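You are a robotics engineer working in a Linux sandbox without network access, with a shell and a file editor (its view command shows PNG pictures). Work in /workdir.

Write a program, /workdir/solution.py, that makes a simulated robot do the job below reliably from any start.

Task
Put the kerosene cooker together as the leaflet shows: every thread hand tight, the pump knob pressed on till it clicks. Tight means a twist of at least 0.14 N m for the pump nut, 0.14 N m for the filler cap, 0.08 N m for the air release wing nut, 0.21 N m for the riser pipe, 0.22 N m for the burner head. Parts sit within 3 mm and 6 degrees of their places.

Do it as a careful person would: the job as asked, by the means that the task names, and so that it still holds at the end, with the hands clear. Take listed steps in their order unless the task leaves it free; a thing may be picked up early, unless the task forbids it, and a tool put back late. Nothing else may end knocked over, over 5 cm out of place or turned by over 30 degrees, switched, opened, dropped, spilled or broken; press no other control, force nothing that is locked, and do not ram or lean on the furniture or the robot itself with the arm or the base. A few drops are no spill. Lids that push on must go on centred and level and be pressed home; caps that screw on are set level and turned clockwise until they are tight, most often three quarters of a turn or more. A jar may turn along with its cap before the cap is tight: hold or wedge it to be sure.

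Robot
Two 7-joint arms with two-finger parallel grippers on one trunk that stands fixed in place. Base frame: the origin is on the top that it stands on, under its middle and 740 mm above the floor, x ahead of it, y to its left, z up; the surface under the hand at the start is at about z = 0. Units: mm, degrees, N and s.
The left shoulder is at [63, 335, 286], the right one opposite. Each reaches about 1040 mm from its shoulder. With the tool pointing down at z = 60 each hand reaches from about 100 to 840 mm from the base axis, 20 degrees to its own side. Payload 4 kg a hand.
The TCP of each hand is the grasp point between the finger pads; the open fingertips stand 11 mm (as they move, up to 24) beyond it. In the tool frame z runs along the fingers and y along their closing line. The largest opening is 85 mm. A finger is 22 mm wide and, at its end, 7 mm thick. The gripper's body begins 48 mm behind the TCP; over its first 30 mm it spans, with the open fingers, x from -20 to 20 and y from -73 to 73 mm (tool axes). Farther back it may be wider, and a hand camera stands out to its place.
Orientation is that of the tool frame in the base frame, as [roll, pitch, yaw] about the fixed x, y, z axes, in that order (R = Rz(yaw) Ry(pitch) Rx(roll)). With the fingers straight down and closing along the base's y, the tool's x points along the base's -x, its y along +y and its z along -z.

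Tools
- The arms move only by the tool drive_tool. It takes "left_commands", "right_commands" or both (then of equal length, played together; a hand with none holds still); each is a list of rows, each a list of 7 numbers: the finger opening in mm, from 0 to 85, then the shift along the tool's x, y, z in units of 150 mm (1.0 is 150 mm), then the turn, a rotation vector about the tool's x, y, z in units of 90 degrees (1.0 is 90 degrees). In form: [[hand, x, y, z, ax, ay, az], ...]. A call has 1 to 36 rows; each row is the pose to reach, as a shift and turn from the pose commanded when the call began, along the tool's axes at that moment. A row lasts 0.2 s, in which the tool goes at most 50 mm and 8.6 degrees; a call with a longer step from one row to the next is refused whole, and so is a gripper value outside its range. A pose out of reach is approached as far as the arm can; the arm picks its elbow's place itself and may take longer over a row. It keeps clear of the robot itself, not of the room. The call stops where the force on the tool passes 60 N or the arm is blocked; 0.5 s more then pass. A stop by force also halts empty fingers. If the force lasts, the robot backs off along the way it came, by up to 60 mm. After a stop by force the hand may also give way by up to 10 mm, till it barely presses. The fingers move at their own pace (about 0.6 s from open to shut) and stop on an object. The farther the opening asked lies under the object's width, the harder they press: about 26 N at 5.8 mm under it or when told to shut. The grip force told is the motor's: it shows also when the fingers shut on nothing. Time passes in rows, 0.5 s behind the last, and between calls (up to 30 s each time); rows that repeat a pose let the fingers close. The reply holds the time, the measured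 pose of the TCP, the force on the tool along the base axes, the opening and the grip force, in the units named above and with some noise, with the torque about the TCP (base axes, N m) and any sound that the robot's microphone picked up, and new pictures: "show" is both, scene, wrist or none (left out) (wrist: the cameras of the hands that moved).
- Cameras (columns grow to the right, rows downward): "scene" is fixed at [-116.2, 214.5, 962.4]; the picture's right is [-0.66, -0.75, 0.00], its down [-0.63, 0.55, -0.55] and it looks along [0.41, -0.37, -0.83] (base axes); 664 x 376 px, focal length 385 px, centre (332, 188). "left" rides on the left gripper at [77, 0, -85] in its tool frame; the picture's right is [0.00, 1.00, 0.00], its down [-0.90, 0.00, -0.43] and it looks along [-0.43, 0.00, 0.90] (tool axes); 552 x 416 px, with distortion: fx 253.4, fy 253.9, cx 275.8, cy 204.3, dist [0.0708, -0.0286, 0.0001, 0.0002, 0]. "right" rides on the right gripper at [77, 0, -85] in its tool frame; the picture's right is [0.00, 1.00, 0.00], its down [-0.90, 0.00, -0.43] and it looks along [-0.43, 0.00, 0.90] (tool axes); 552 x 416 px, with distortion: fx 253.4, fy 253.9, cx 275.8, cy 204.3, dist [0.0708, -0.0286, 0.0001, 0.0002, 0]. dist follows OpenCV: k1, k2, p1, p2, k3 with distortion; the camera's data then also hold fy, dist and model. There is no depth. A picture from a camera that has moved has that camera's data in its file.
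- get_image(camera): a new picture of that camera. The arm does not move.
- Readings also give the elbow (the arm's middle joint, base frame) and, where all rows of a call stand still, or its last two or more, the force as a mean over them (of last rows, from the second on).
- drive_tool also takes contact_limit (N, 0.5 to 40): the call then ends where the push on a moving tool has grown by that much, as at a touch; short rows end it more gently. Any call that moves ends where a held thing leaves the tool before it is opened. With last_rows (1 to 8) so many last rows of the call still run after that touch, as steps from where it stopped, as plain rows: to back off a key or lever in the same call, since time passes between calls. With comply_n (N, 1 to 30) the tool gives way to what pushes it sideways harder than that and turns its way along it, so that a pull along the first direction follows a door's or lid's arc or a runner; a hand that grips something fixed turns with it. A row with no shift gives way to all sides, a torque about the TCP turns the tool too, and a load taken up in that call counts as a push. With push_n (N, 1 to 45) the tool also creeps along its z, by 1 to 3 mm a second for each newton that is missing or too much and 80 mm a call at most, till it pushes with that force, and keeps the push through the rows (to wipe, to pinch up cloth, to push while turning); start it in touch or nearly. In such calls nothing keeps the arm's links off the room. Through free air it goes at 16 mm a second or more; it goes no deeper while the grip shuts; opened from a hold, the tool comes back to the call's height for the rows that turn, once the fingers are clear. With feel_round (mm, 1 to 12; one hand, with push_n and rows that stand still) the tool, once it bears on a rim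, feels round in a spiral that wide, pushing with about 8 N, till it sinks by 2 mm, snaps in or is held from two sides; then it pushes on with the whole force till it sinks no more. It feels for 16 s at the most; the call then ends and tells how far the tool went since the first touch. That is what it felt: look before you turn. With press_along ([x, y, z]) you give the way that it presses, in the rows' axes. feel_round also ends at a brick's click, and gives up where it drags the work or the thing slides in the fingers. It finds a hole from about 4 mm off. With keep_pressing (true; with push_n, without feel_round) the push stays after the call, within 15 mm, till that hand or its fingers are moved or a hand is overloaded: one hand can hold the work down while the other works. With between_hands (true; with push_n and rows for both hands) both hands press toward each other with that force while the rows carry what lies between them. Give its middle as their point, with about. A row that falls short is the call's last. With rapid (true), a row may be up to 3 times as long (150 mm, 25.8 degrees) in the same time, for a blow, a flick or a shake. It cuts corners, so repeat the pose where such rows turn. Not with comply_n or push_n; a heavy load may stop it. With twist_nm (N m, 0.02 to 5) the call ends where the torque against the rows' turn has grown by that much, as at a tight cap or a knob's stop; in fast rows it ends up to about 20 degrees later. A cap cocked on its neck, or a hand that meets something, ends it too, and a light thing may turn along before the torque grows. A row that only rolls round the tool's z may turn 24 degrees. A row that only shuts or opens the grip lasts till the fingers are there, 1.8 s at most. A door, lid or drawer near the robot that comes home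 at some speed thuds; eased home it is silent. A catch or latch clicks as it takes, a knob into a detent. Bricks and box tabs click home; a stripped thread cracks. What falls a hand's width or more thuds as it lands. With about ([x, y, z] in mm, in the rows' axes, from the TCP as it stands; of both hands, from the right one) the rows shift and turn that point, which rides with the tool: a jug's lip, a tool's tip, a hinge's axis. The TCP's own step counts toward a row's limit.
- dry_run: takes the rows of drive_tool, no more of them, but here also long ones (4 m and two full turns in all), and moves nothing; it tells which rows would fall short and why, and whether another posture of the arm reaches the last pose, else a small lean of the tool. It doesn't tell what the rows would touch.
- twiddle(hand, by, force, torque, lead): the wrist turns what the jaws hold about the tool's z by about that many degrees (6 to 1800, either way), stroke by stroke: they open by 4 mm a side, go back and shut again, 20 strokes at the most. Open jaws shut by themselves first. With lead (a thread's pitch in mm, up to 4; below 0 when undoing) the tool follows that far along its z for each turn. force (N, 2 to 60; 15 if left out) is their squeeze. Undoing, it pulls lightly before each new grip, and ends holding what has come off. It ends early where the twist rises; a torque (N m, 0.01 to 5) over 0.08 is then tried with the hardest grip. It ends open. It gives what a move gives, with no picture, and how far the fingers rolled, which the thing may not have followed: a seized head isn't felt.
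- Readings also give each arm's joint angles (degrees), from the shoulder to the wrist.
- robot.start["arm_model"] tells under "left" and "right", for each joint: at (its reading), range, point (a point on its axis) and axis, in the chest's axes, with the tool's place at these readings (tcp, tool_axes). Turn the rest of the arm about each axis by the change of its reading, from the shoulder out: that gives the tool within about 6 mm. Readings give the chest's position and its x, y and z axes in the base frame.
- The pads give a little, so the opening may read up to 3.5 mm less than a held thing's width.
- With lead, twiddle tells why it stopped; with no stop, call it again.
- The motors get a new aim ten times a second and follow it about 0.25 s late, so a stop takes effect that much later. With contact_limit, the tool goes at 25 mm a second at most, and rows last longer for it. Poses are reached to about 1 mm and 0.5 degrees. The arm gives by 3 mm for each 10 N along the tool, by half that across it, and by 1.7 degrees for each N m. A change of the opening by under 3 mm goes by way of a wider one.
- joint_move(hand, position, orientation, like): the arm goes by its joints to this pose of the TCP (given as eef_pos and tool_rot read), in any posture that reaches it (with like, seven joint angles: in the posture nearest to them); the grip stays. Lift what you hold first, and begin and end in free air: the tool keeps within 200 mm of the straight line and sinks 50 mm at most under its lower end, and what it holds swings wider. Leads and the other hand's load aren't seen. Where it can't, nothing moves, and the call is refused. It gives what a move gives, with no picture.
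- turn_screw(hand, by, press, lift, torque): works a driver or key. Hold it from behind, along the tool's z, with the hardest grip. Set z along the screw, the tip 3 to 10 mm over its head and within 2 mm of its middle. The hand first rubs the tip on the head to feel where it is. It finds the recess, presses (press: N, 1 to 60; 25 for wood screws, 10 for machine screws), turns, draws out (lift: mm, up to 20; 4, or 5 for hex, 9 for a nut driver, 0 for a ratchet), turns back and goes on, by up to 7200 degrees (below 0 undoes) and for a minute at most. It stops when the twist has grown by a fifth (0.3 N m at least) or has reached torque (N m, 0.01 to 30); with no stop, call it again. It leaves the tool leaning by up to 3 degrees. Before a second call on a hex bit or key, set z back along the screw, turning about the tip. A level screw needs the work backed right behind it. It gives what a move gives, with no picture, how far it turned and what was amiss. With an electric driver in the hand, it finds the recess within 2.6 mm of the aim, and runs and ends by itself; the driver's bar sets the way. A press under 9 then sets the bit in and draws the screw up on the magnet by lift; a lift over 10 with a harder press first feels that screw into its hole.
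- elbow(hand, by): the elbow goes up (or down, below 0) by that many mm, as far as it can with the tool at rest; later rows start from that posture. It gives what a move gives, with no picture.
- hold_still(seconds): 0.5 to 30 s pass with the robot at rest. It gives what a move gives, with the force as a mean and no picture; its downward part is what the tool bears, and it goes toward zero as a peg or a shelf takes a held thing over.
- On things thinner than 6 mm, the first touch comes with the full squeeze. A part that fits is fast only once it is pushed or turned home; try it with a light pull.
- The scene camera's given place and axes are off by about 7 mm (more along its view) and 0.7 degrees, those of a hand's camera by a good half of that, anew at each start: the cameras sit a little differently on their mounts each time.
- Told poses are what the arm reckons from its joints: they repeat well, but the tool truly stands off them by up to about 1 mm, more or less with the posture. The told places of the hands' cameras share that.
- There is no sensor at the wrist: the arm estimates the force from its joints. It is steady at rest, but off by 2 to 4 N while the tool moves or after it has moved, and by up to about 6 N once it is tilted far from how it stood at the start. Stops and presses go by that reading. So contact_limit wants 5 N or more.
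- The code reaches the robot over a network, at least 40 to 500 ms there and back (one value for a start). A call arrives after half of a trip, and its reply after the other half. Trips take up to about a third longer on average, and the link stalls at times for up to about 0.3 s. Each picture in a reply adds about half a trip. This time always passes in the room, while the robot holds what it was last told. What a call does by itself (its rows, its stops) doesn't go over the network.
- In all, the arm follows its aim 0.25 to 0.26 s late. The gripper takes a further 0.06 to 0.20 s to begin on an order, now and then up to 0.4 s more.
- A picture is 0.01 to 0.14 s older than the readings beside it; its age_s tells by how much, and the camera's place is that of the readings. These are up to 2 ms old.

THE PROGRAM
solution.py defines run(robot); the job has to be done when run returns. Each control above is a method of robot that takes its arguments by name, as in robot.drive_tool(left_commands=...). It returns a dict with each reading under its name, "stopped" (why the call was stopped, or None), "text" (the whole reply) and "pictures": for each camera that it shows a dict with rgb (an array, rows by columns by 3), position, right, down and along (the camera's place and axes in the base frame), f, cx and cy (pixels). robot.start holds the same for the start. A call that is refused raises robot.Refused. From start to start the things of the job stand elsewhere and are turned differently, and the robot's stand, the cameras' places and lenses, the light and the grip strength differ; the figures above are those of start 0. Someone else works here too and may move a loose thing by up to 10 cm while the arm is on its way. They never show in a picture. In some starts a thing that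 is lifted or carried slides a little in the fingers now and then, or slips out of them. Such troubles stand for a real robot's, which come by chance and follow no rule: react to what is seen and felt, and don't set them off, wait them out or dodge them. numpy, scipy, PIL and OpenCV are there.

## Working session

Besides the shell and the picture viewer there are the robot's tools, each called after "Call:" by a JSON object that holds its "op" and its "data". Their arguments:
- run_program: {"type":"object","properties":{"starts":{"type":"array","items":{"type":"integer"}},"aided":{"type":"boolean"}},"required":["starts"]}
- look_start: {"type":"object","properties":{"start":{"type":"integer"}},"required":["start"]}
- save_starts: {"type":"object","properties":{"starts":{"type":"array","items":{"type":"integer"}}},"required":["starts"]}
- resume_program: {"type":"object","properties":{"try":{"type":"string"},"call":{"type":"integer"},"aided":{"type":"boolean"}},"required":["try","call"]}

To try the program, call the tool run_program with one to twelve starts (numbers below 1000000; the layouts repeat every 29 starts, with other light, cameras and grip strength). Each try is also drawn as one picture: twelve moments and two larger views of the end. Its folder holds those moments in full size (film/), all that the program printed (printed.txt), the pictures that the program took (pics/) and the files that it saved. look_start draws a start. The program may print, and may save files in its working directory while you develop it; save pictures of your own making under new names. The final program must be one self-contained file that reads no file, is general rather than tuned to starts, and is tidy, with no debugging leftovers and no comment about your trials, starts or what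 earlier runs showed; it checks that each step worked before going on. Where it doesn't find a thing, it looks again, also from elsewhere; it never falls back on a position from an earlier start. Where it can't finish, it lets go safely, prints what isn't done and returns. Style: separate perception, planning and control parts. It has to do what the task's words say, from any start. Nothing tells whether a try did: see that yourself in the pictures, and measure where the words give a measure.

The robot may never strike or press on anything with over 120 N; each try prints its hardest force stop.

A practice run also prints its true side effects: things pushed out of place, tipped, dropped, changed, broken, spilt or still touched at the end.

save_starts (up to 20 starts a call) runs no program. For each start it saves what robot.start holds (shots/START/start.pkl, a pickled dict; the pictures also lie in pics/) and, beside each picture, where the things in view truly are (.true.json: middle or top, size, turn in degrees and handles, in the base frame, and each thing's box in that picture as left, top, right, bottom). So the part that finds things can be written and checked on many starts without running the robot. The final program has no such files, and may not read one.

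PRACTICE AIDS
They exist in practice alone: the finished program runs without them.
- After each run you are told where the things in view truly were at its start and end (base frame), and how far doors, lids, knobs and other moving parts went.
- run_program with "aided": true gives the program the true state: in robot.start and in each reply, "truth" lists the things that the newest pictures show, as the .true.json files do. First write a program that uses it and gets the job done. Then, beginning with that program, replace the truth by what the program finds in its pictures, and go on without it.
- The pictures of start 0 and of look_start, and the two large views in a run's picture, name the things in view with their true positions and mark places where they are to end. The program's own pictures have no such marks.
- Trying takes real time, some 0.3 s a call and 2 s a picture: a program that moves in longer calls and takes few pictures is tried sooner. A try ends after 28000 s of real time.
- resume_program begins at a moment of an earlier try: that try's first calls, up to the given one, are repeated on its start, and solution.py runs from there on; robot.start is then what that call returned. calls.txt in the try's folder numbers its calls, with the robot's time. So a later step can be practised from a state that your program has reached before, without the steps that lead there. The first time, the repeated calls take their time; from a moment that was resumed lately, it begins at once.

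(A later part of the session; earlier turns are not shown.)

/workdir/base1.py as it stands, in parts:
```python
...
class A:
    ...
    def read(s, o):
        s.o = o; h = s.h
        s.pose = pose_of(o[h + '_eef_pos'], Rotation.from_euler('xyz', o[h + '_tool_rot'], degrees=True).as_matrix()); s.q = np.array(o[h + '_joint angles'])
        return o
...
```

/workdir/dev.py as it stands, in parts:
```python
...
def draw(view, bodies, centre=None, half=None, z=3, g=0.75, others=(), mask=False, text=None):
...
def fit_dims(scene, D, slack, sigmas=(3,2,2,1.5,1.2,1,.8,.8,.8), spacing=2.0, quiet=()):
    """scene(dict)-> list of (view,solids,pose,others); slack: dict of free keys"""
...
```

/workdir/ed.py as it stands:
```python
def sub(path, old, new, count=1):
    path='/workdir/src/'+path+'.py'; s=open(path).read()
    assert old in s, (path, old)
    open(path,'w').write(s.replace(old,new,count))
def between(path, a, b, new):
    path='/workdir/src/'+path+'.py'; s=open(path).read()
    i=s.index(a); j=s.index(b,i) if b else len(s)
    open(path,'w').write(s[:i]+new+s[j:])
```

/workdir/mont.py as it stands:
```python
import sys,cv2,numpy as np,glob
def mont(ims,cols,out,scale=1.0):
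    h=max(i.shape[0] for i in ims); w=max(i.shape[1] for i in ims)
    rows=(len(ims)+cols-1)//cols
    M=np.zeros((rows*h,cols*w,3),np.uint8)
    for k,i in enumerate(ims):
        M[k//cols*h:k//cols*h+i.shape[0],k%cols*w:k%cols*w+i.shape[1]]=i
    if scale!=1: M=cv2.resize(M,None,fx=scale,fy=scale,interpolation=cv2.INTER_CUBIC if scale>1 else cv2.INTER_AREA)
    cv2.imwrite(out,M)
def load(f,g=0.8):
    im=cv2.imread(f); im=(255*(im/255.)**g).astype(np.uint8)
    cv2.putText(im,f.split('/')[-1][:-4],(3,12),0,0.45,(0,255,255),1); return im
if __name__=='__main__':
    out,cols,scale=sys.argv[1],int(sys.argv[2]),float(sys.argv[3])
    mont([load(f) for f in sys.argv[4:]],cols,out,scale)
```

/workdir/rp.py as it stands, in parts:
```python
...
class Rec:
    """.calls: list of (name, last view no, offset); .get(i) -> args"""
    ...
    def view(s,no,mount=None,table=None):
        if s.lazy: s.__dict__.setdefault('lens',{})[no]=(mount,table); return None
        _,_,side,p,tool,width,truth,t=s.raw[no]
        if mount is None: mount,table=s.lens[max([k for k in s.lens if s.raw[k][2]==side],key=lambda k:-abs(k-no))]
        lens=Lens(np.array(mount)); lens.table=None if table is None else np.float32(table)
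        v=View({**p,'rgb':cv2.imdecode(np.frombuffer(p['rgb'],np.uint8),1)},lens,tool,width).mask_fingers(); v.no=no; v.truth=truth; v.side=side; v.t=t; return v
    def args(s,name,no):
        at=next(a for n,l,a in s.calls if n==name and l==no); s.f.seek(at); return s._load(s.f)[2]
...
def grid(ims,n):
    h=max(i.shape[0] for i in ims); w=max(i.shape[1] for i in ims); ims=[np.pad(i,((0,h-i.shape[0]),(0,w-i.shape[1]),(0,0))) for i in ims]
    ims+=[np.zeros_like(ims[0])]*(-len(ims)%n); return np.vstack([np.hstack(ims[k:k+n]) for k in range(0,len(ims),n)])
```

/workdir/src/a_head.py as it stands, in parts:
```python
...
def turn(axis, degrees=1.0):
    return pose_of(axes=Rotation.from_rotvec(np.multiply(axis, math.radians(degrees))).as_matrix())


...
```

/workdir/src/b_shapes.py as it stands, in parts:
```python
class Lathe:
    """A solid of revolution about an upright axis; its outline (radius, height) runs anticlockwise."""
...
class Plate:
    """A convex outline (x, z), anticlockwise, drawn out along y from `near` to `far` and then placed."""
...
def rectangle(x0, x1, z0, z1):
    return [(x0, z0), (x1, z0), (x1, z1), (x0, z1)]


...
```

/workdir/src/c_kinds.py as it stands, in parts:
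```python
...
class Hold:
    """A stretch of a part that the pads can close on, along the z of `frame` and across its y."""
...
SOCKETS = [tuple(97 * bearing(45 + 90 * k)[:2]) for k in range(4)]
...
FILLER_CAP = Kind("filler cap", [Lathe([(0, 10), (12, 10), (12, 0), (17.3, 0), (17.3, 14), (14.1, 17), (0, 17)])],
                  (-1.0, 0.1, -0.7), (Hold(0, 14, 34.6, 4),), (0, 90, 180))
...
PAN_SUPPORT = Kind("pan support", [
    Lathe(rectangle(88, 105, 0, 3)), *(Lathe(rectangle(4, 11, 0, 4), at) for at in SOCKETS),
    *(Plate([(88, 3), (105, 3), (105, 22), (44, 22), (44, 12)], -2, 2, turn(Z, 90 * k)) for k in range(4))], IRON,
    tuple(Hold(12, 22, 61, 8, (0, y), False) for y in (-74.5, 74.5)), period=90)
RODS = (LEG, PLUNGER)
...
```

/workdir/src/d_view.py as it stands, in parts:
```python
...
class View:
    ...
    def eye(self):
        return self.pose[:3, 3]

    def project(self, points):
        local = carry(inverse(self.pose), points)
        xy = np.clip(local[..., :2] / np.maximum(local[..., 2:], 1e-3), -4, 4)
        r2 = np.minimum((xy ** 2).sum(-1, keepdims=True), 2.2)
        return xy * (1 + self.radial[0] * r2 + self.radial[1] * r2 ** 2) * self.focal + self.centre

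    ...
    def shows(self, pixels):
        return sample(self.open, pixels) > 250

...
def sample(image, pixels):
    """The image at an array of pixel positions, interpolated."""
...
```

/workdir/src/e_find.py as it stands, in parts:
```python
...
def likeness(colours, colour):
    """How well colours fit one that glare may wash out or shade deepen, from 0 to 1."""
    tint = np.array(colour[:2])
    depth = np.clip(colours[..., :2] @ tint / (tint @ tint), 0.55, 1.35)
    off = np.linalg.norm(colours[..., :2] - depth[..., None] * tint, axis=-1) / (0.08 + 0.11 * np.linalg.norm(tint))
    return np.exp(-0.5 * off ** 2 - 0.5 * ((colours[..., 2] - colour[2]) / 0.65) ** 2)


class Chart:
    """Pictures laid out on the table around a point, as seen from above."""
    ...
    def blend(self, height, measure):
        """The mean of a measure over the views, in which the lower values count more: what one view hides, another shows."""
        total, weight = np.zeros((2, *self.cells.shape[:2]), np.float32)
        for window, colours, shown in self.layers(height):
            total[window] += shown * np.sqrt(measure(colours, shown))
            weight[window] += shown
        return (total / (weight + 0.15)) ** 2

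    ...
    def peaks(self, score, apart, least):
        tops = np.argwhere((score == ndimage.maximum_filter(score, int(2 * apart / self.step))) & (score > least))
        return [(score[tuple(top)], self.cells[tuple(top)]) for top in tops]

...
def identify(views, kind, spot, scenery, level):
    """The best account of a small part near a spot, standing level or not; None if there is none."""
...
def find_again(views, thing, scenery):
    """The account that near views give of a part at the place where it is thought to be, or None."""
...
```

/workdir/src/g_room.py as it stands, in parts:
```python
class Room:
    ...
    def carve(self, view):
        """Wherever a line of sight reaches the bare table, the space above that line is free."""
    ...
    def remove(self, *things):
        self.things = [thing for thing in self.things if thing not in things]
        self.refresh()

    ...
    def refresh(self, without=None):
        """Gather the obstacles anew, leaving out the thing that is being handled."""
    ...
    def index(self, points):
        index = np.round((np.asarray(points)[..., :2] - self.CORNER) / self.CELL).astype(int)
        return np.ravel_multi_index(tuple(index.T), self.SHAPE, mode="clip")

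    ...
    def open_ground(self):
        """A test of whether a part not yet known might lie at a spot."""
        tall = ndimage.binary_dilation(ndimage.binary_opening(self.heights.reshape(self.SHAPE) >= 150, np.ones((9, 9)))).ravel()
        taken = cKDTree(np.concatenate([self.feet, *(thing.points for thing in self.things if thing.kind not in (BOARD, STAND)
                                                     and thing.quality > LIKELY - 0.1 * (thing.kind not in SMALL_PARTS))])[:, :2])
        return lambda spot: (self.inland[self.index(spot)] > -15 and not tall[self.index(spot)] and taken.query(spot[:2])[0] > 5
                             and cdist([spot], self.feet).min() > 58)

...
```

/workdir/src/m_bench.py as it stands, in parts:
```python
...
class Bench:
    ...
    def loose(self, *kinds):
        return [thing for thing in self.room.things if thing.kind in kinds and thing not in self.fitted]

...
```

View /workdir/t1.png

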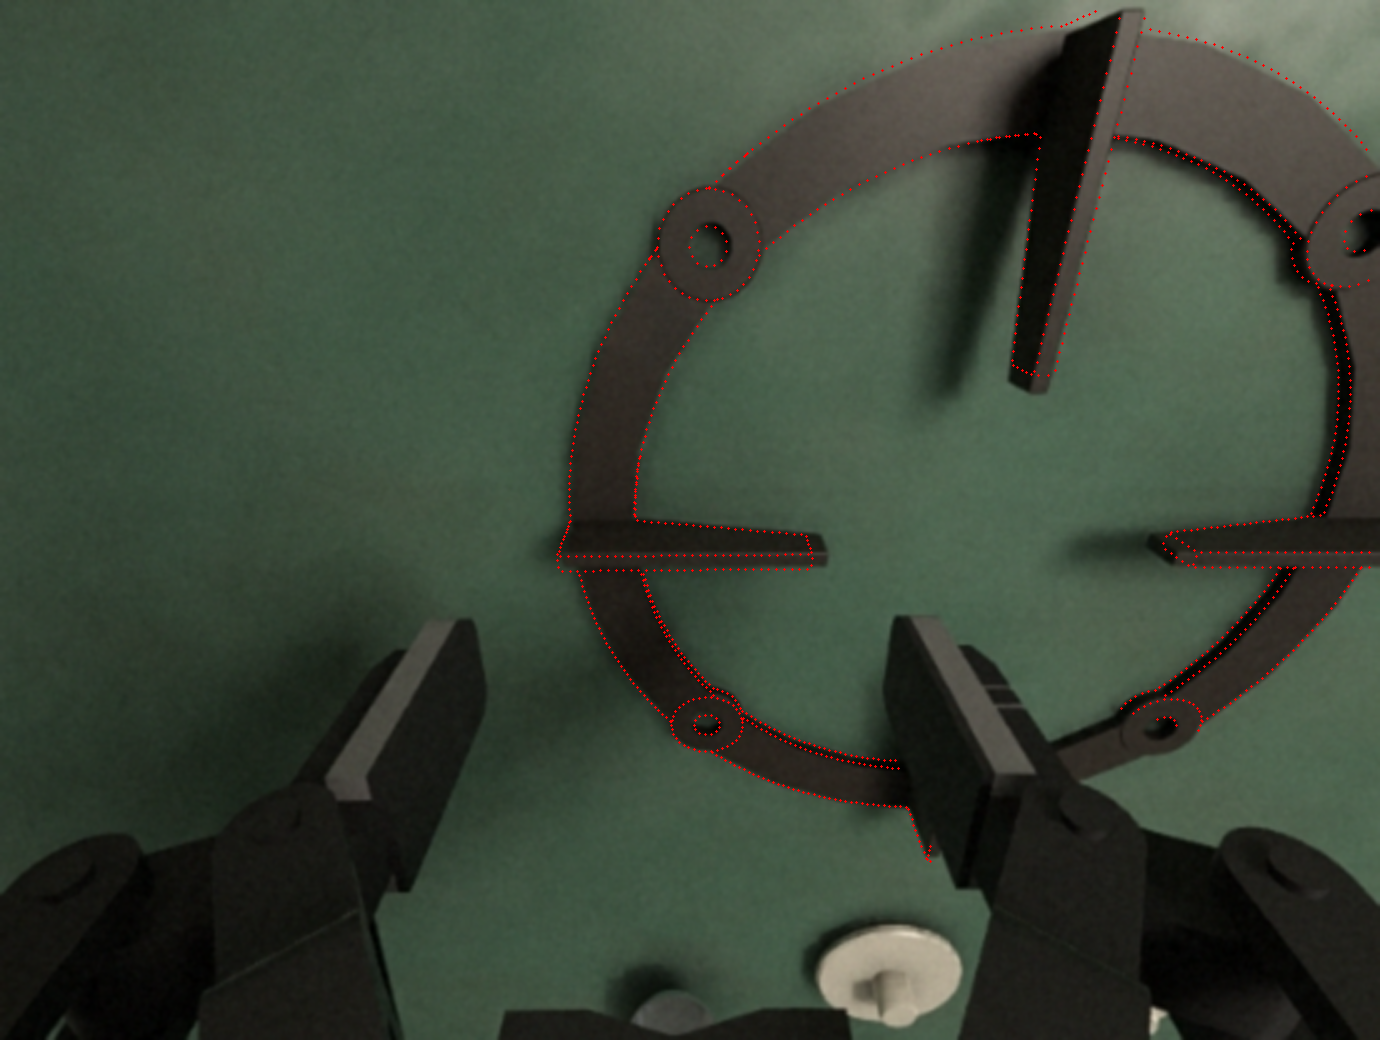

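```bash
cd /workdir; sed -n 16,40p dev.py; cat > t1.py <<'E'
exec(open('rp.py').read())
for run,nos in (('020_start16',(138,142,146)),('020_start25',None),('020_start8',None)):
    R=Rec(run); items=[]
    for no in R.nos('find_again')[-6:]:
        views,thing,sc=R.args('find_again',no)
        if thing.kind is PAN_SUPPORT:
            items.append((views[-1],find_again(views[-1:],thing,sc).pose))
    def sol(D): return [Lathe(rectangle(D['ri'], D['ro'], 0, 3)), *(Lathe(rectangle(D['h'], 11, 0, 4), at) for at in SOCKETS),
        *(Plate([(88, 3), (D['fo'], 3), (D['fo'], D['top']), (D['fi'], D['top']), (D['fi'], D['fz'])], -2, 2, turn(Z, 90 * k)) for k in range(4))]
    D=dict(ri=88,ro=105,h=4,fo=105,top=22,fi=41,fz=13)
    print(run,len(items)); fit_dims(lambda D:[(v,sol(D),p,()) for v,p in items],D,dict(ri=2,ro=2,h=1,fo=2,top=1,fi=3,fz=3))
E
python t1.py
```

```text
def fit_dims(scene, D, slack, sigmas=(3,2,2,1.5,1.2,1,.8,.8,.8), spacing=2.0, quiet=()):
    """scene(dict)-> list of (view,solids,pose,others); slack: dict of free keys"""
    keys=list(slack); x0=np.array([D[k] for k in keys],float); s=np.array([slack[k] for k in keys],float); x=x0+1e-3*np.random.RandomState(0).rand(len(keys))
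    def ev(x,steps=None):
        out=[];st=[]
        for i,(view,solids,pose,others) in enumerate(scene({**D,**dict(zip(keys,x))})):
            eye=carry(inverse(pose),view.eye)
            step=spacing*np.linalg.norm(eye)/view.focal[0] if steps is None else steps[i]; st.append(step)
            p,t,o=map(np.concatenate,zip(*(q.edges(eye,step) for q in solids)))
            out.append((view,solids,pose,others,p,t,o,view.project(carry(pose,p))))
        return out,st
    for sg in sigmas:
        base,st=ev(x); K=[];N=[];M=[];Cl=[]
        for view,solids,pose,others,p,t,o,px in base:
            keep=view.shows(px)&~hidden(carry(pose,p+.25*o),view.eye,[(solids,pose),*others])
            n=unit(view.project(carry(pose,p+.1*t))-px)[:,::-1]*[1,-1]
            off,cl=nearest_edges(view,px[keep],n[keep],sg); K.append(keep);N.append(n[keep]);M.append(-off);Cl.append(cl)
        miss=np.concatenate(M); cl=np.concatenate(Cl); J=[]
        for e in np.eye(len(x)):
            o2,_=ev(x+1e-7*e,st)
            J.append(np.concatenate([((b[7][k]-a[7][k])*n).sum(1)/1e-7 if len(a[7])==len(b[7]) else np.zeros(k.sum()) for a,b,k,n in zip(base,o2,K,N)]))
        J=np.array(J).T
        for _ in range(4):
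            w=cl/(1+(miss/(.6*sg))**2)**2
            H=J.T@(w[:,None]*J)+np.diag(s**-2.); d=-np.linalg.solve(H,J.T@(w*miss)+(x-x0)/s**2); x=x+d; miss=miss+J@d
020_start16 6
support 0.70 {'ri': 88.36, 'ro': 104.67, 'h': 4.53, 'fo': 103.14, 'top': 21.71, 'fi': 40.21, 'fz': 12.79}
020_start25 6
support 0.64 {'ri': 88.37, 'ro': 104.74, 'h': 4.31, 'fo': 103.58, 'top': 21.49, 'fi': 40.51, 'fz': 13.23}
020_start8 6
support 0.67 {'ri': 88.38, 'ro': 104.78, 'h': 4.38, 'fo': 103.59, 'top': 21.62, 'fi': 40.27, 'fz': 12.77}
```

```bash
cd /workdir; python - <<'E'
from ed import *
sub('c_kinds','Plate([(88, 3), (105, 3), (105, 22), (44, 22), (44, 12)]','Plate([(88, 3), (104, 3), (104, 22), (40, 22), (40, 13)]')
sub('c_kinds','tuple(Hold(12, 22, 61, 8, (0, y), False) for y in (-74.5, 74.5))','tuple(Hold(13, 22, 64, 8, (0, y), False) for y in (-72, 72))')
E
grep -n "== filler" -A60 runs/020_start1/log.txt | cut -c1-220
```

```text
132: 502.4 #172 == filler cap cpu 73 mem 348 21:18:25
133- 502.4 #172   plan ('L', np.float64(2.8), 'lean 0', None) 0.4s
134- 509.0 #174   went left [  79.9 -173.5  146.9] 2 tres 0.0 [ 87.  35.  -0.  89.  -0.  56. -57.]
135- 511.2 #176   find_again v46 iller cap q0.73 n112 [  80.9 -173.5    8.5] t0.0 moved [1.  0.1 0. ] [([81.0, -174.0, 9.0], 0)] 0.1s
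136- 511.2 #176   followed iller cap q0.73 n112 [  80.9 -173.5    8.5] t0.0 1
137- 513.6 #178   find_again v47 iller cap q0.25 n267 [  80.9 -173.5    8.6] t0.0 moved [ 0. -0.  0.] [([58.0, -265.0, 9.0], 0)] 0.6s
138- 513.6 #178   find_again v47 iller cap q0.01 n153 [  74.4 -173.6    8.5] t0.0 moved [-6.5 -0.1  0. ] [([58.0, -265.0, 9.0], 0)] 0.3s
139- 513.6 #178   followed None None
140- 513.6 #178 SETBACK it isn't where it was seen [  80.9 -173.5    8.5] confirm<take
141- 513.6 #178 SEARCH filler cap [  80.9 -173.5    8.5]
142- 517.6 #179   went right [ 423.8 -540.   335. ] 1 tres 0.0 [-31.  15.  -2.  84.   0.  81.  -0.]
143- 521.5 #180   went left [  80.9 -173.5  210. ] 1 tres 0.0 [  88.   31.    1.   83.   -0.   66. -119.]
144- 540.5 #185   went left [  80.9 -173.5  210. ] 3 tres 0.0 [ 85.  31.  -5.  83.   3.  66. 118.]
145- 541.4 #186   small 0.3s
146- 558.1 #188   went left [ 109.2 -137.4  315. ] 2 tres 0.0 [  85.   22.    1.   77.   -0.   81. -149.]
147- 571.5 #190   went left [ 109.2 -137.4  315. ] 1 tres 0.0 [81. 22. -4. 77.  2. 81. 79.]
148- 577.0 #192   went left [ 109.2 -137.4  315. ] 1 tres 0.0 [ 85.  22.   2.  77.  -1.  81. 151.]
149- 590.5 #194   went left [ 109.2 -137.4  315. ] 1 tres 0.0 [ 83.  22.  -1.  77.   0.  81. -80.]
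150- 593.0 #196   went left [ 220.8 -111.7  315. ] 1 tres 0.0 [ 73.  22.   4.  77.  -2.  81. -79.]
151- 593.9 #197   small 1.0s
152- 607.4 #198   went left [554.6  67.1 315. ] 1 tres 0.0 [ 26.  36.  -3.  55.   2.  90. 149.]
153- 620.8 #200   went left [603.5 194.5 315. ] 1 tres 0.0 [ 14.  36.   1.  55.  -1.  89. -79.]
154- 630.7 #202   went left [341.5 259.8 315. ] 1 tres 0.0 [ 11.  -2.  -3. 107.   0.  75.  80.]
155- 640.2 #204   went right [ 516.1 -443.7  315. ] 1 tres 0.0 [-14.  22.  -1.  77.   0.  81. 150.]
156- 643.0 #206   went right [ 620.1 -330.   315. ] 1 tres 0.0 [ -2.  36.  -3.  54.   2.  90. 149.]
157- 646.7 #208   went right [ 395.6 -508.4  315. ] 1 tres 0.0 [-28.  10.   1.  94.  -0.  76. 151.]
158- 652.6 #210   went left [423.8 540.  335. ] 1 tres 0.0 [-29.  15.   2.  84.  -0.  81.   1.]
159- 658.0 #212   went right [373.2 134.3 315. ] 2 tres 0.0 [ 55.  36.  -3.  55.   2.  90. 149.]
160- 664.4 #215   went right [ 316.2 -466.1  315. ] 2 tres 0.0 [-23.  -2.   5. 107.  -0.  75. 150.]
161- 682.3 #218   went right [109.2 137.4 315. ] 2 tres 0.0 [  84.   22.    0.   77.   -0.   81. -150.]
162- 687.3 #220   went right [ 603.5 -194.5  315. ] 1 tres 0.0 [  15.   36.    3.   55.   -2.   89. -149.]
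163- 688.1 #221 SETBACK the right arm has no free way None travel<view_from<explore<search<locate
164- 688.1 #221 SETBACK the right arm has no free way None travel<view_from<explore<search<locate
165- 705.8 #223   went right [ 159.3 -602.5  315. ] 2 tres 0.0 [-60.  -2.  10. 107.   0.  75. 150.]
166- 720.1 #226   went right [251.6 196.2 315. ] 2 tres 0.0 [ 70.  36.   0.  55.  -0.  89. -80.]
167- 721.0 #227   small 2.2s
168- 728.2 #228   went right [ 272.2 -117.9  335. ] 1 tres 0.0 [ 43.  -1.  -2. 103.  -0.  78.   0.]
169- 736.6 #229   went left [603.5 465.5 315. ] 1 tres 0.0 [-15.  36.  -2.  55.   1.  90. 149.]
170- 742.0 #231   went left [341.5 400.2 315. ] 1 tres 0.0 [-11.  -2.   3. 107.   0.  75.  80.]
171- 747.4 #233   went left [516.1 443.7 315. ] 1 tres 0.0 [-14.  22.  -0.  77.   0.  81. 150.]
172- 751.8 #235   went left [159.3 602.5 315. ] 1 tres 0.0 [-61.  -2.   9. 107.   0.  75. 150.]
173- 761.4 #237   went right [ 603.5 -465.5  315. ] 1 tres 0.0 [ -14.   36.    1.   55.   -1.   90. -149.]
174- 762.2 #238 SETBACK the right arm has no free way None travel<view_from<explore<search<locate
175- 780.8 #240   went right [  90.4 -618.4  315. ] 2 tres 0.0 [-74.  -2.  10. 107.   0.  75. 150.]
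176- 790.3 #242   went left [270.1 693.7 335. ] 1 tres 0.0 [-60.  15.   0.  84.   0.  81.   0.]
177- 803.6 #244   went right [ -5.3 135.4 315. ] 2 tres 0.0 [ 96.  22.  -2.  77.   1.  81. -81.]
178- 814.5 #247   went right [ 603.5 -465.5  315. ] 2 tres 0.0 [-14.  36.   0.  54.  -0.  90.  80.]
179- 815.4 #248   small 5.6s 
180-      iller cap q0.26 n263 [334.3 576.   16.8] t87.6
181- 824.8 #250   went left [334.3 576.  130. ] 2 tres 0.0 [-42.  22.   0. 116.   0.  42.  -0.]
182- 825.6 #251   find_again v75 iller cap q0.15 n145 [330.1 574.8  17.5] t92.4 moved [-4.2 -1.2  0.7] [([58.0, -265.0, 9.0], 0)] 0.3s
183- 833.1 #252   went left [334.3 576.  130. ] 1 tres 0.0 [-42.  22.  -0. 116.   0.  41. 120.]
184- 834.0 #253   find_again v76 iller cap q0.21 n259 [333.2 574.7  17.9] t90.3 moved [-1.1 -1.3  1.1] [([58.0, -265.0, 9.0], 0)] 0.7s
185- 847.8 #254   went left [334.3 576.  130. ] 1 tres 0.0 [ -42.   22.    1.  116.   -0.   42. -119.]
186- 848.6 #255   find_again v77 iller cap q0.22 n406 [333.8 574.   17.4] t88.5 moved [-0.5 -1.9  0.6] [([58.0, -265.0, 9.0], 0)] 0.7s
187- 848.6 #255   scrutiny iller cap q0.26 n263 [334.3 576.   16.8] t87.6 -> None None [([58.0, -265.0, 9.0], 0)]
188- 848.6 #255   small 5.2s
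189- 859.7 #256   went right [ 319.9 -480.   335. ] 1 tres 0.0 [-27.  -1.   4. 103.  -0.  79.   0.]
190- 859.7 #256 END cpu 98 21:23:58
```

```bash
cd /workdir; cat > t2.py <<'E'
exec(open('rp.py').read())
R=Rec('020_start1'); P=np.array([58,-265,9.])
ims=[]
for no in range(46,75):
    v=R.view(no); px=v.project(P)
    if v.shows(px[None])[0]:
        ims.append(draw(v,[],P,70,2,text=f'{no} {v.side} {v.eye.round()}'))
print(len(ims)); cv2.imwrite('t1.png',grid(ims,5))
job=R.job(3); room=job.bench.room
room.remove(*job.bench.loose(FILLER_CAP))
for no in range(46,55): room.carve(R.view(no))
room.refresh()
print(room.open_ground()(P), room.inland[room.index(P)], room.heights[room.index(P)], room.feet)
views=[R.view(n) for n in range(48,55)]
t=identify(views,FILLER_CAP,P,room.things,True); print(t and (t.quality,t.middle,t.edges))
E
python t2.py
```

```text
10
True 150.0 0.0 [[  60.1  330.     0. ]
 [  60.1 -330.     0. ]
 [   0.     0.     0. ]]
(0.6398754138744263, array([  58.9 , -264.66,    8.57]), 286)
```

View /workdir/t1.png

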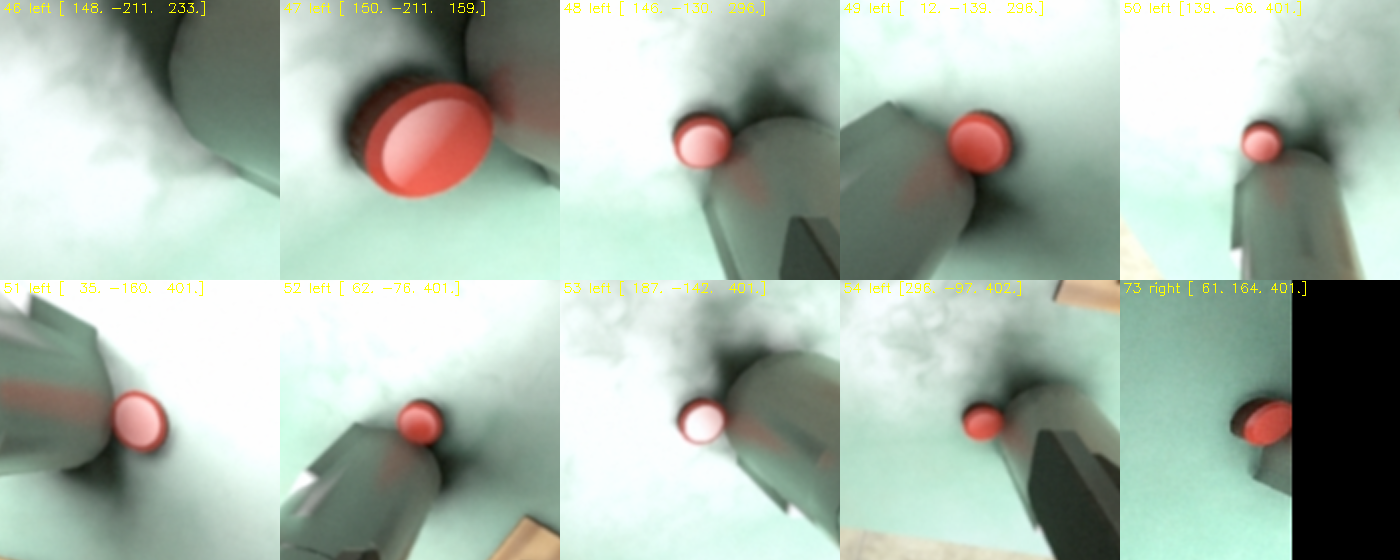

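```bash
cd /workdir; cat > t2.py <<'E'
exec(open('rp.py').read())
R=Rec('020_start1'); P=np.array([58,-265,9.])
job=R.job(3); room=job.bench.room
room.remove(*job.bench.loose(FILLER_CAP))
for no in range(46,55): room.carve(R.view(no))
room.refresh()
for nos in (range(48,50),range(48,55)):
    views=[R.view(n) for n in nos]
    chart=Chart(views,np.array([80.9,-173.5,0]),150)
    bl=lambda h,m,s: cv2.GaussianBlur(chart.blend(h,m),(0,0),s/chart.step)
    odd={h:bl(h,chart.oddness,7) for h in (10,24)}; alike={h:bl(h,lambda c,_:likeness(c,FILLER_CAP.colour),5) for h in odd}
    sc=np.maximum(*(odd[h]*alike[h] for h in odd))
    print([(round(float(v),3),c,room.open_ground()(c)) for v,c in chart.peaks(sc,20,0.005)])
    for v in views: print(v.no,sample(v.colour,v.project(np.array([[58,-265,17.],[58,-252,15],[45,-265,15]]))).ravel(), v.lens.table)
E
python t2.py
```

```text
[(0.521, array([  59.9, -272.5,    0. ]), np.False_), (0.019, array([173.9, -44.5,   0. ]), False), (0.047, array([ 191.9, -296.5,    0. ]), np.True_), (0.026, array([ 218.9, -323.5,    0. ]), np.True_), (0.032, array([218.9, -23.5,   0. ]), False)]
48 [-0.4  -0.01 -0.19 -0.35 -0.01 -0.18 -0.31 -0.01 -0.07] [0.22 0.14]
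49 [-1.08  0.12 -0.92 -0.84  0.05 -0.61 -0.88  0.08 -0.66] [0.22 0.14]
[(0.498, array([  62.9, -272.5,    0. ]), np.False_), (0.021, array([173.9, -44.5,   0. ]), False), (0.053, array([ 191.9, -299.5,    0. ]), np.True_), (0.025, array([212.9, -26.5,   0. ]), False), (0.022, array([ 221.9, -323.5,    0. ]), np.True_), (0.014, array([ 230.9, -293.5,    0. ]), np.True_)]
48 [-0.4  -0.01 -0.19 -0.35 -0.01 -0.18 -0.31 -0.01 -0.07] [0.22 0.14]
49 [-1.08  0.12 -0.92 -0.84  0.05 -0.61 -0.88  0.08 -0.66] [0.22 0.14]
50 [-0.54  0.01 -0.09 -0.51  0.02 -0.21 -0.39  0.01  0.1 ] [0.22 0.14]
51 [-0.41 -0.01 -0.01 -0.4  -0.01  0.05 -0.45  0.01  0.01] [0.22 0.14]
52 [-1.    0.1  -0.88 -0.74  0.04 -0.61 -0.58  0.03 -0.39] [0.22 0.14]
53 [-0.04 -0.05  0.06 -0.22 -0.04 -0.23 -0.05 -0.04  0.05] [0.22 0.14]
54 [-0.97  0.11 -1.04 -0.85  0.1  -1.13 -0.88  0.17 -1.01] [0.22 0.14]
```

```bash
cd /workdir; grep -n "== inner" -A130 runs/020_start7/log.txt | cut -c1-200 | grep -v "followed\|SEARCH" | sed -e 's/np.float64//' | head -110
```

```text
255:1022.7 #381 == inner burner cap cpu 89 mem 377 21:31:50
256-1022.7 #381   plan ('L', (10.4), 'lean 50', (array([ 270., -100.,    0.]), 0)) 3.1s
257-1033.8 #384   went left [545.3 252.4 124. ] 1 tres 0.0 [  5.  63.   0.  46.  -7. 106. -10.]
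258-1036.0 #386   find_again v70 urner cap q0.32 n364 [453.2 243.2  14.1] t86.4 moved [-0.   0.3 -0. ] [([106.0, -575.0, 13.0], 90)] 1.3s
259-1036.0 #386   find_again v70 urner cap q0.24 n62 [449.9 243.6  10.5] t0.0 moved [-3.3  0.7 -3.6] [([106.0, -575.0, 13.0], 90)] 0.3s
261-1036.0 #386 SETBACK it isn't where it was seen [453.2 243.   14.1] confirm<take
263-1044.5 #389   went left [453.2 243.  210. ] 1 tres 0.0 [ 12.  19.  -1. 103.   1.  59.  -1.]
264-1055.7 #394   went left [453.2 243.  210. ] 1 tres 0.0 [  13.   19.    1.  103.   -0.   58. -119.]
265-1056.7 #395   small 2.8s 
266-      urner cap q0.34 n139 [456.2 367.1  13. ] t89.0
267-1063.3 #398   went left [456.2 367.1 130. ] 1 tres 0.0 [  -4.   26.    2.  111.   -1.   44. -118.]
268-1064.2 #399   find_again v73 urner cap q0.41 n113 [456.  368.   12.8] t80.3 moved [-0.3  0.9 -0.1] [([106.0, -575.0, 13.0], 90)] 0.4s
269-1084.1 #404   went left [456.2 367.1 130. ] 3 tres 0.0 [ -6.  25.  -1. 111.   1.  44. 119.]
270-1085.0 #405   find_again v74 urner cap q0.35 n230 [456.3 350.8  13.3] t84.0 moved [  0.  -16.3   0.4] [([106.0, -575.0, 13.0], 90)] 0.7s
271-1094.8 #408   went left [456.2 367.1 220. ] 1 tres 0.0 [ -5.  17.   1. 103.  -0.  60.   0.]
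272-1095.8 #409   find_again v75 urner cap q0.30 n232 [456.  367.8  12.5] t80.2 moved [-0.2  0.7 -0.4] [([106.0, -575.0, 13.0], 90)] 0.6s
273-1095.8 #409   scrutiny urner cap q0.34 n139 [456.2 367.1  13. ] t89.0 -> None None [([106.0, -575.0, 13.0], 90)]
274-1095.8 #409   small 3.3s 
275-      urner cap q0.32 n42 [313.7 374.1  13.5] t93.0
276-1104.2 #412   went left [316.2 374.5 130. ] 1 tres 0.0 [ -8.  11.   2. 134.  -1.  35.   1.]
277-1105.2 #413   find_again v76 urner cap q0.23 n118 [328.5 358.3  13.7] t83.6 moved [ 14.8 -15.9   0.2] [([106.0, -575.0, 13.0], 90)] 0.4s
278-1114.6 #416   went left [316.2 374.5 130. ] 1 tres 0.0 [-11.  11.  -1. 134.   0.  34. 120.]
279-1115.5 #417   find_again v77 urner cap q0.12 n190 [329.1 359.4  13.6] t83.8 moved [ 15.4 -14.7   0.1] [([106.0, -575.0, 13.0], 90)] 0.6s
280-1115.5 #417   scrutiny urner cap q0.32 n42 [313.7 374.1  13.5] t93.0 -> None None [([106.0, -575.0, 13.0], 90)]
281-1115.5 #417   small 2.6s 
282-      urner cap q0.29 n142 [453.6 241.4  13.2] t88.6
283-1123.1 #420   went left [453.6 241.4 130. ] 1 tres 0.0 [ 11.  26.  -2. 110.   2.  45. 118.]
284-1124.0 #421   find_again v78 urner cap q0.45 n112 [454.6 244.7  13.3] t82.7 moved [1.  3.3 0.1] [([106.0, -575.0, 13.0], 90)] 0.4s
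285-1133.4 #424   went left [453.6 241.4 130. ] 1 tres 0.0 [ 12.  26.   0. 110.  -0.  44.   0.]
286-1134.3 #425   find_again v79 urner cap q0.41 n182 [454.8 243.   13.4] t82.3 moved [1.2 1.6 0.1] [([106.0, -575.0, 13.0], 90)] 0.6s
287-1143.9 #428   went left [453.6 241.4 130. ] 1 tres 0.0 [  14.   26.    3.  110.   -2.   44. -118.]
288-1144.8 #429   find_again v80 urner cap q0.41 n300 [453.4 243.4  13.7] t88.0 moved [-0.2  2.   0.5] [([106.0, -575.0, 13.0], 90)] 0.7s
289-1144.8 #429   scrutiny urner cap q0.29 n142 [453.6 241.4  13.2] t88.6 -> urner cap q0.41 n300 [453.4 243.4  13.7] t88.0 3 [([106.0, -575.0, 13.0], 90)]
290-1144.8 #429   plan ('L', (11.8), 'lean 75', (array([ 260.9, -105.2,   13.5]), 90)) 2.3s
291-1164.3 #432   went left [486.6 211.9 144. ] 1 tres 0.0 [ 19.  40.  -2.  82.   9.  76. 148.]
292-1166.6 #434   find_again v81 urner cap q0.43 n361 [453.5 243.7  14.5] t86.6 moved [0.1 0.2 0.7] [([106.0, -575.0, 13.0], 90)] 1.2s
294-1170.2 #436   find_again v82 urner cap q0.36 n389 [453.7 241.7  14.1] t86.1 moved [ 0.2 -2.  -0.4] [([106.0, -575.0, 13.0], 90)] 0.9s
295-1170.2 #436   find_again v82 urner cap q0.40 n141 [453.7 252.   14.3] t81.0 moved [ 0.2  8.3 -0.1] [([106.0, -575.0, 13.0], 90)] 0.3s
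297-1174.6 #437   probe 10 True left 5.5 part  [-0.1, 1.2, 2.0]
298-1176.6 #439 SETBACK the hand met something on the way to it [453.7 241.7  14.1] lift<take
300-1181.3 #442   went left [453.7 241.7 210. ] 1 tres 0.0 [ 13.  19.   0. 102.  -0.  59. 120.]
301-1192.6 #447   went left [453.7 241.7 210. ] 1 tres 0.0 [ 12.  19.   0. 103.  -0.  58.   0.]
302-1193.5 #448   small 2.6s
303-1206.8 #451   went left [428.7 238.1 315. ] 1 tres 0.0 [ 14.  10.   0.  94.  -0.  76. 150.]
304-1214.3 #455   went left [428.7 238.1 315. ] 1 tres 0.0 [13. 10. -1. 94.  0. 76. 80.]
305-1226.3 #459   went left [428.7 238.1 315. ] 1 tres 0.0 [ 15.  10.   1.  94.  -0.  76. -80.]
306-1234.3 #463   went left [428.7 238.1 315. ] 1 tres 0.0 [13. 10. -1. 94.  0. 76. -0.]
307-1245.8 #467   went left [428.7 238.1 315. ] 1 tres 0.0 [  14.   10.    0.   94.   -0.   76. -150.]
308-1246.7 #468   small 7.2s 
309-      urner cap q0.29 n237 [446.1 192.4  13.7] t87.1
310-1258.6 #471   went left [446.1 192.4 130. ] 1 tres 0.0 [  19.   27.   -0.  108.    0.   45. -120.]
311-1259.5 #472   find_again v90 urner cap q0.22 n69 [447.  206.   10.5] t0.0 moved [ 0.8 13.6 -3.3] [([106.0, -575.0, 13.0], 90)] 0.4s
312-1269.0 #475   went left [446.1 192.4 130. ] 1 tres 0.0 [ 19.  27.  -0. 108.   0.  45.  -0.]
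313-1269.9 #476   find_again v91 urner cap q0.25 n137 [450.7 209.8  10.5] t0.0 moved [ 4.6 17.5 -3.2] [([106.0, -575.0, 13.0], 90)] 0.7s
314-1279.8 #479   went left [446.1 192.4 130. ] 1 tres 0.0 [ 20.  26.   0. 109.  -0.  45. 120.]
315-1280.7 #480   find_again v92 urner cap q0.28 n300 [447.1 193.3  13.7] t90.0 moved [0.9 0.9 0. ] [([106.0, -575.0, 13.0], 90)] 1.0s
316-1280.7 #480   scrutiny urner cap q0.29 n237 [446.1 192.4  13.7] t87.1 -> None None [([106.0, -575.0, 13.0], 90)]
317-1280.7 #480   small 8.1s 
318-      urner cap q0.27 n189 [700.5 387.6  13.9] t79.8
319-1305.3 #483   went left [697.4 387.3 220. ] 1 tres 1.0 [  -5.   51.    0.   43.   -0.   86. -120.]
320-1306.2 #484   find_again v93 urner cap q0.05 n79 [709.9 374.1  13.6] t90.6 moved [  9.3 -13.5  -0.3] [([106.0, -575.0, 13.0], 90)] 0.2s
321-1306.2 #484   scrutiny urner cap q0.27 n189 [700.5 387.6  13.9] t79.8 -> None None [([106.0, -575.0, 13.0], 90)]
322-1306.2 #484   small 7.3s 
323-      urner cap q0.25 n245 [453.2 244.2  13.3] t81.0
324-1320.7 #488   went left [453.2 244.2 130. ] 2 tres 0.0 [  12.   26.    0.  110.    0.   44. -120.]
325-1321.7 #489   find_again v94 urner cap q0.36 n114 [453.2 241.   13.5] t87.5 moved [ 0.  -3.2  0.2] [([106.0, -575.0, 13.0], 90)] 0.3s
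326-1331.1 #492   went left [453.2 244.2 130. ] 1 tres 0.0 [ 12.  26.  -1. 110.   1.  44.  -1.]
327-1332.0 #493   find_again v95 urner cap q0.40 n185 [453.  243.1  13.5] t87.4 moved [-0.1 -1.1  0.2] [([106.0, -575.0, 13.0], 90)] 0.7s
328-1341.7 #496   went left [453.2 244.2 130. ] 1 tres 0.0 [ 10.  26.  -2. 110.   1.  44. 119.]
329-1342.6 #497   find_again v96 urner cap q0.39 n300 [453.  243.1  13.9] t87.4 moved [-0.1 -1.1  0.6] [([106.0, -575.0, 13.0], 90)] 0.9s
330-1342.6 #497   scrutiny urner cap q0.25 n245 [453.2 244.2  13.3] t81.0 -> urner cap q0.39 n300 [453.  243.1  13.9] t87.4 3 [([106.0, -575.0, 13.0], 90)]
331-1342.6 #497   plan ('R', (12.2), 'lean 75', (array([ 279.1, -105.2,   13.5]), 90)) 3.0s
332-1355.5 #500   went left [349.8 407.6 335. ] 1 tres 0.0 [ -7.  -1.   8. 103.   0.  78.  -0.]
333-1365.3 #502   went right [484.5 210.8 144.5] 2 tres 0.0 [ 42.  62.  -3.  36. -17.  83. -34.]
334-1367.4 #504   find_again v97 urner cap q0.37 n363 [453.8 244.3  13. ] t85.4 moved [ 0.8  1.2 -0.9] [([106.0, -575.0, 13.0], 90)] 0.9s
335-1367.4 #504   find_again v97 urner cap q0.36 n68 [457.  244.   13.6] t89.5 moved [ 3.9  0.9 -0.4] [([106.0, -575.0, 13.0], 90)] 0.2s
337-1370.9 #506   find_again v98 urner cap q0.32 n341 [454.5 243.8  12.8] t82.4 moved [ 0.6 -0.4 -0.2] [([106.0, -575.0, 13.0], 90)] 1.1s
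338-1370.9 #506   find_again v98 urner cap q0.30 n94 [458.4 242.7  13.6] t91.0 moved [ 4.5 -1.6  0.5] [([106.0, -575.0, 13.0], 90)] 0.3s
340-1375.5 #507   probe 10 True left 7.4 part  [0.1, 1.5, 1.9]
341-1377.5 #509 SETBACK the hand met something on the way to it [454.5 243.8  12.8] lift<take
343-1381.5 #510   went right [ 272.1 -117.9  335. ] 1 tres 0.0 [ 42.  -1.  -3. 103.  -0.  78.   1.]
344-1383.6 #511   went left [454.5 243.8 210. ] 1 tres 0.0 [ 12.  19.  -1. 102.   0.  59.  -0.]
345-1391.7 #513   went left [454.5 243.8 210. ] 1 tres 0.0 [  14.   19.    3.  103.   -1.   58. -118.]
346-1392.5 #514   small 2.9s
347-1410.1 #515   went left [428.7 238.1 315. ] 1 tres 0.0 [ 14.  10.   1.  94.   0.  76. 150.]
348-1415.8 #517   went left [428.7 238.1 315. ] 1 tres 0.0 [13. 10. -1. 94.  0. 76. 80.]
349-1425.8 #519   went left [428.7 238.1 315. ] 1 tres 0.0 [ 14.  10.   0.  93.   0.  76. -80.]
350-1431.3 #521   went left [428.7 238.1 315. ] 1 tres 0.0 [  15.   10.    1.   94.    0.   76. -150.]
351-1440.9 #523   went left [428.7 238.1 315. ] 1 tres 0.0 [13. 10. -2. 94.  0. 76. -0.]
352-1441.8 #524   small 6.3s 
353-      urner cap q0.31 n72 [270.5 559.6  13.2] t90.0
354-1455.4 #525   went left [270.5 559.6 220. ] 1 tres 1.0 [ -46.    7.    2.  117.   -0.   56. -120.]
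355-1456.3 #526   find_again v106 urner cap q0.14 n79 [280.3 546.6  13.6] t91.5 moved [  9.8 -13.    0.3] [([106.0, -575.0, 13.0], 90)] 0.3s
356-1469.8 #527   went left [270.5 559.6 220. ] 1 tres 0.0 [-48.   7.  -0. 117.   0.  56. 120.]
357-1470.8 #528   find_again v107 urner cap q0.17 n163 [275.3 553.7  13.5] t91.4 moved [ 4.8 -5.9  0.2] [([106.0, -575.0, 13.0], 90)] 0.4s
358-1470.8 #528   scrutiny urner cap q0.31 n72 [270.5 559.6  13.2] t90.0 -> None None [([106.0, -575.0, 13.0], 90)]
359-1470.8 #528   small 8.9s
360-1488.2 #530   went right [  60. -750.  335.] 2 tres 0.0 [-92.  15.  -2.  83.   0.  82.  -0.]
361-1503.6 #532   went left [ 251.5 -196.2  315. ] 2 tres 0.0 [  71.   36.    2.   55.   -1.   89. -149.]
362-1506.6 #534   went left [ 109.1 -137.4  315. ] 1 tres 0.0 [  84.   22.   -0.   77.    0.   80. -150.]
363-1510.0 #536   went left [ 373.1 -134.3  315. ] 1 tres 0.0 [  56.   36.    2.   55.   -1.   90. -149.]
364-1519.6 #538   went right [ 475.  -550.7  315. ] 1 tres 0.0 [-30.  22.  -3.  77.   1.  81. 149.]
365-1523.6 #541   went right [ 409.3 -644.5  315. ] 1 tres 0.0 [-39.  22.   4.  77.  -2.  81. 152.]
366-1527.0 #543   went right [ 222.2 -570.4  315. ] 1 tres 0.0 [-53.  -2.   3. 107.   0.  75. 150.]
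367-1536.6 #545   went left [272.1 117.9 335. ] 1 tres 0.0 [ 40.  -1.  -4. 102.  -0.  79.   0.]
368-1540.0 #546   went right [ 620. -330.  315.] 1 tres 0.0 [ -2.  36.  -4.  54.   2.  90. 149.]
369-1545.6 #548   went right [ 222.2 -570.4  315. ] 1 tres 0.0 [-50.  -2.   6. 107.   0.  75.  80.]
370-1549.0 #550   went left [465.7 221.3 335. ] 1 tres 0.0 [15. 15.  0. 84.  0. 81.  0.]
371-1558.9 #552   went right [ 90.3 -41.6 315. ] 2 tres 0.0 [ 76.  -2.  -8. 107.   0.  75. -79.]
372-1561.6 #554   went left [480. 330. 335.] 1 tres 0.0 [-0. 15.  0. 84. -0. 81.  0.]
```

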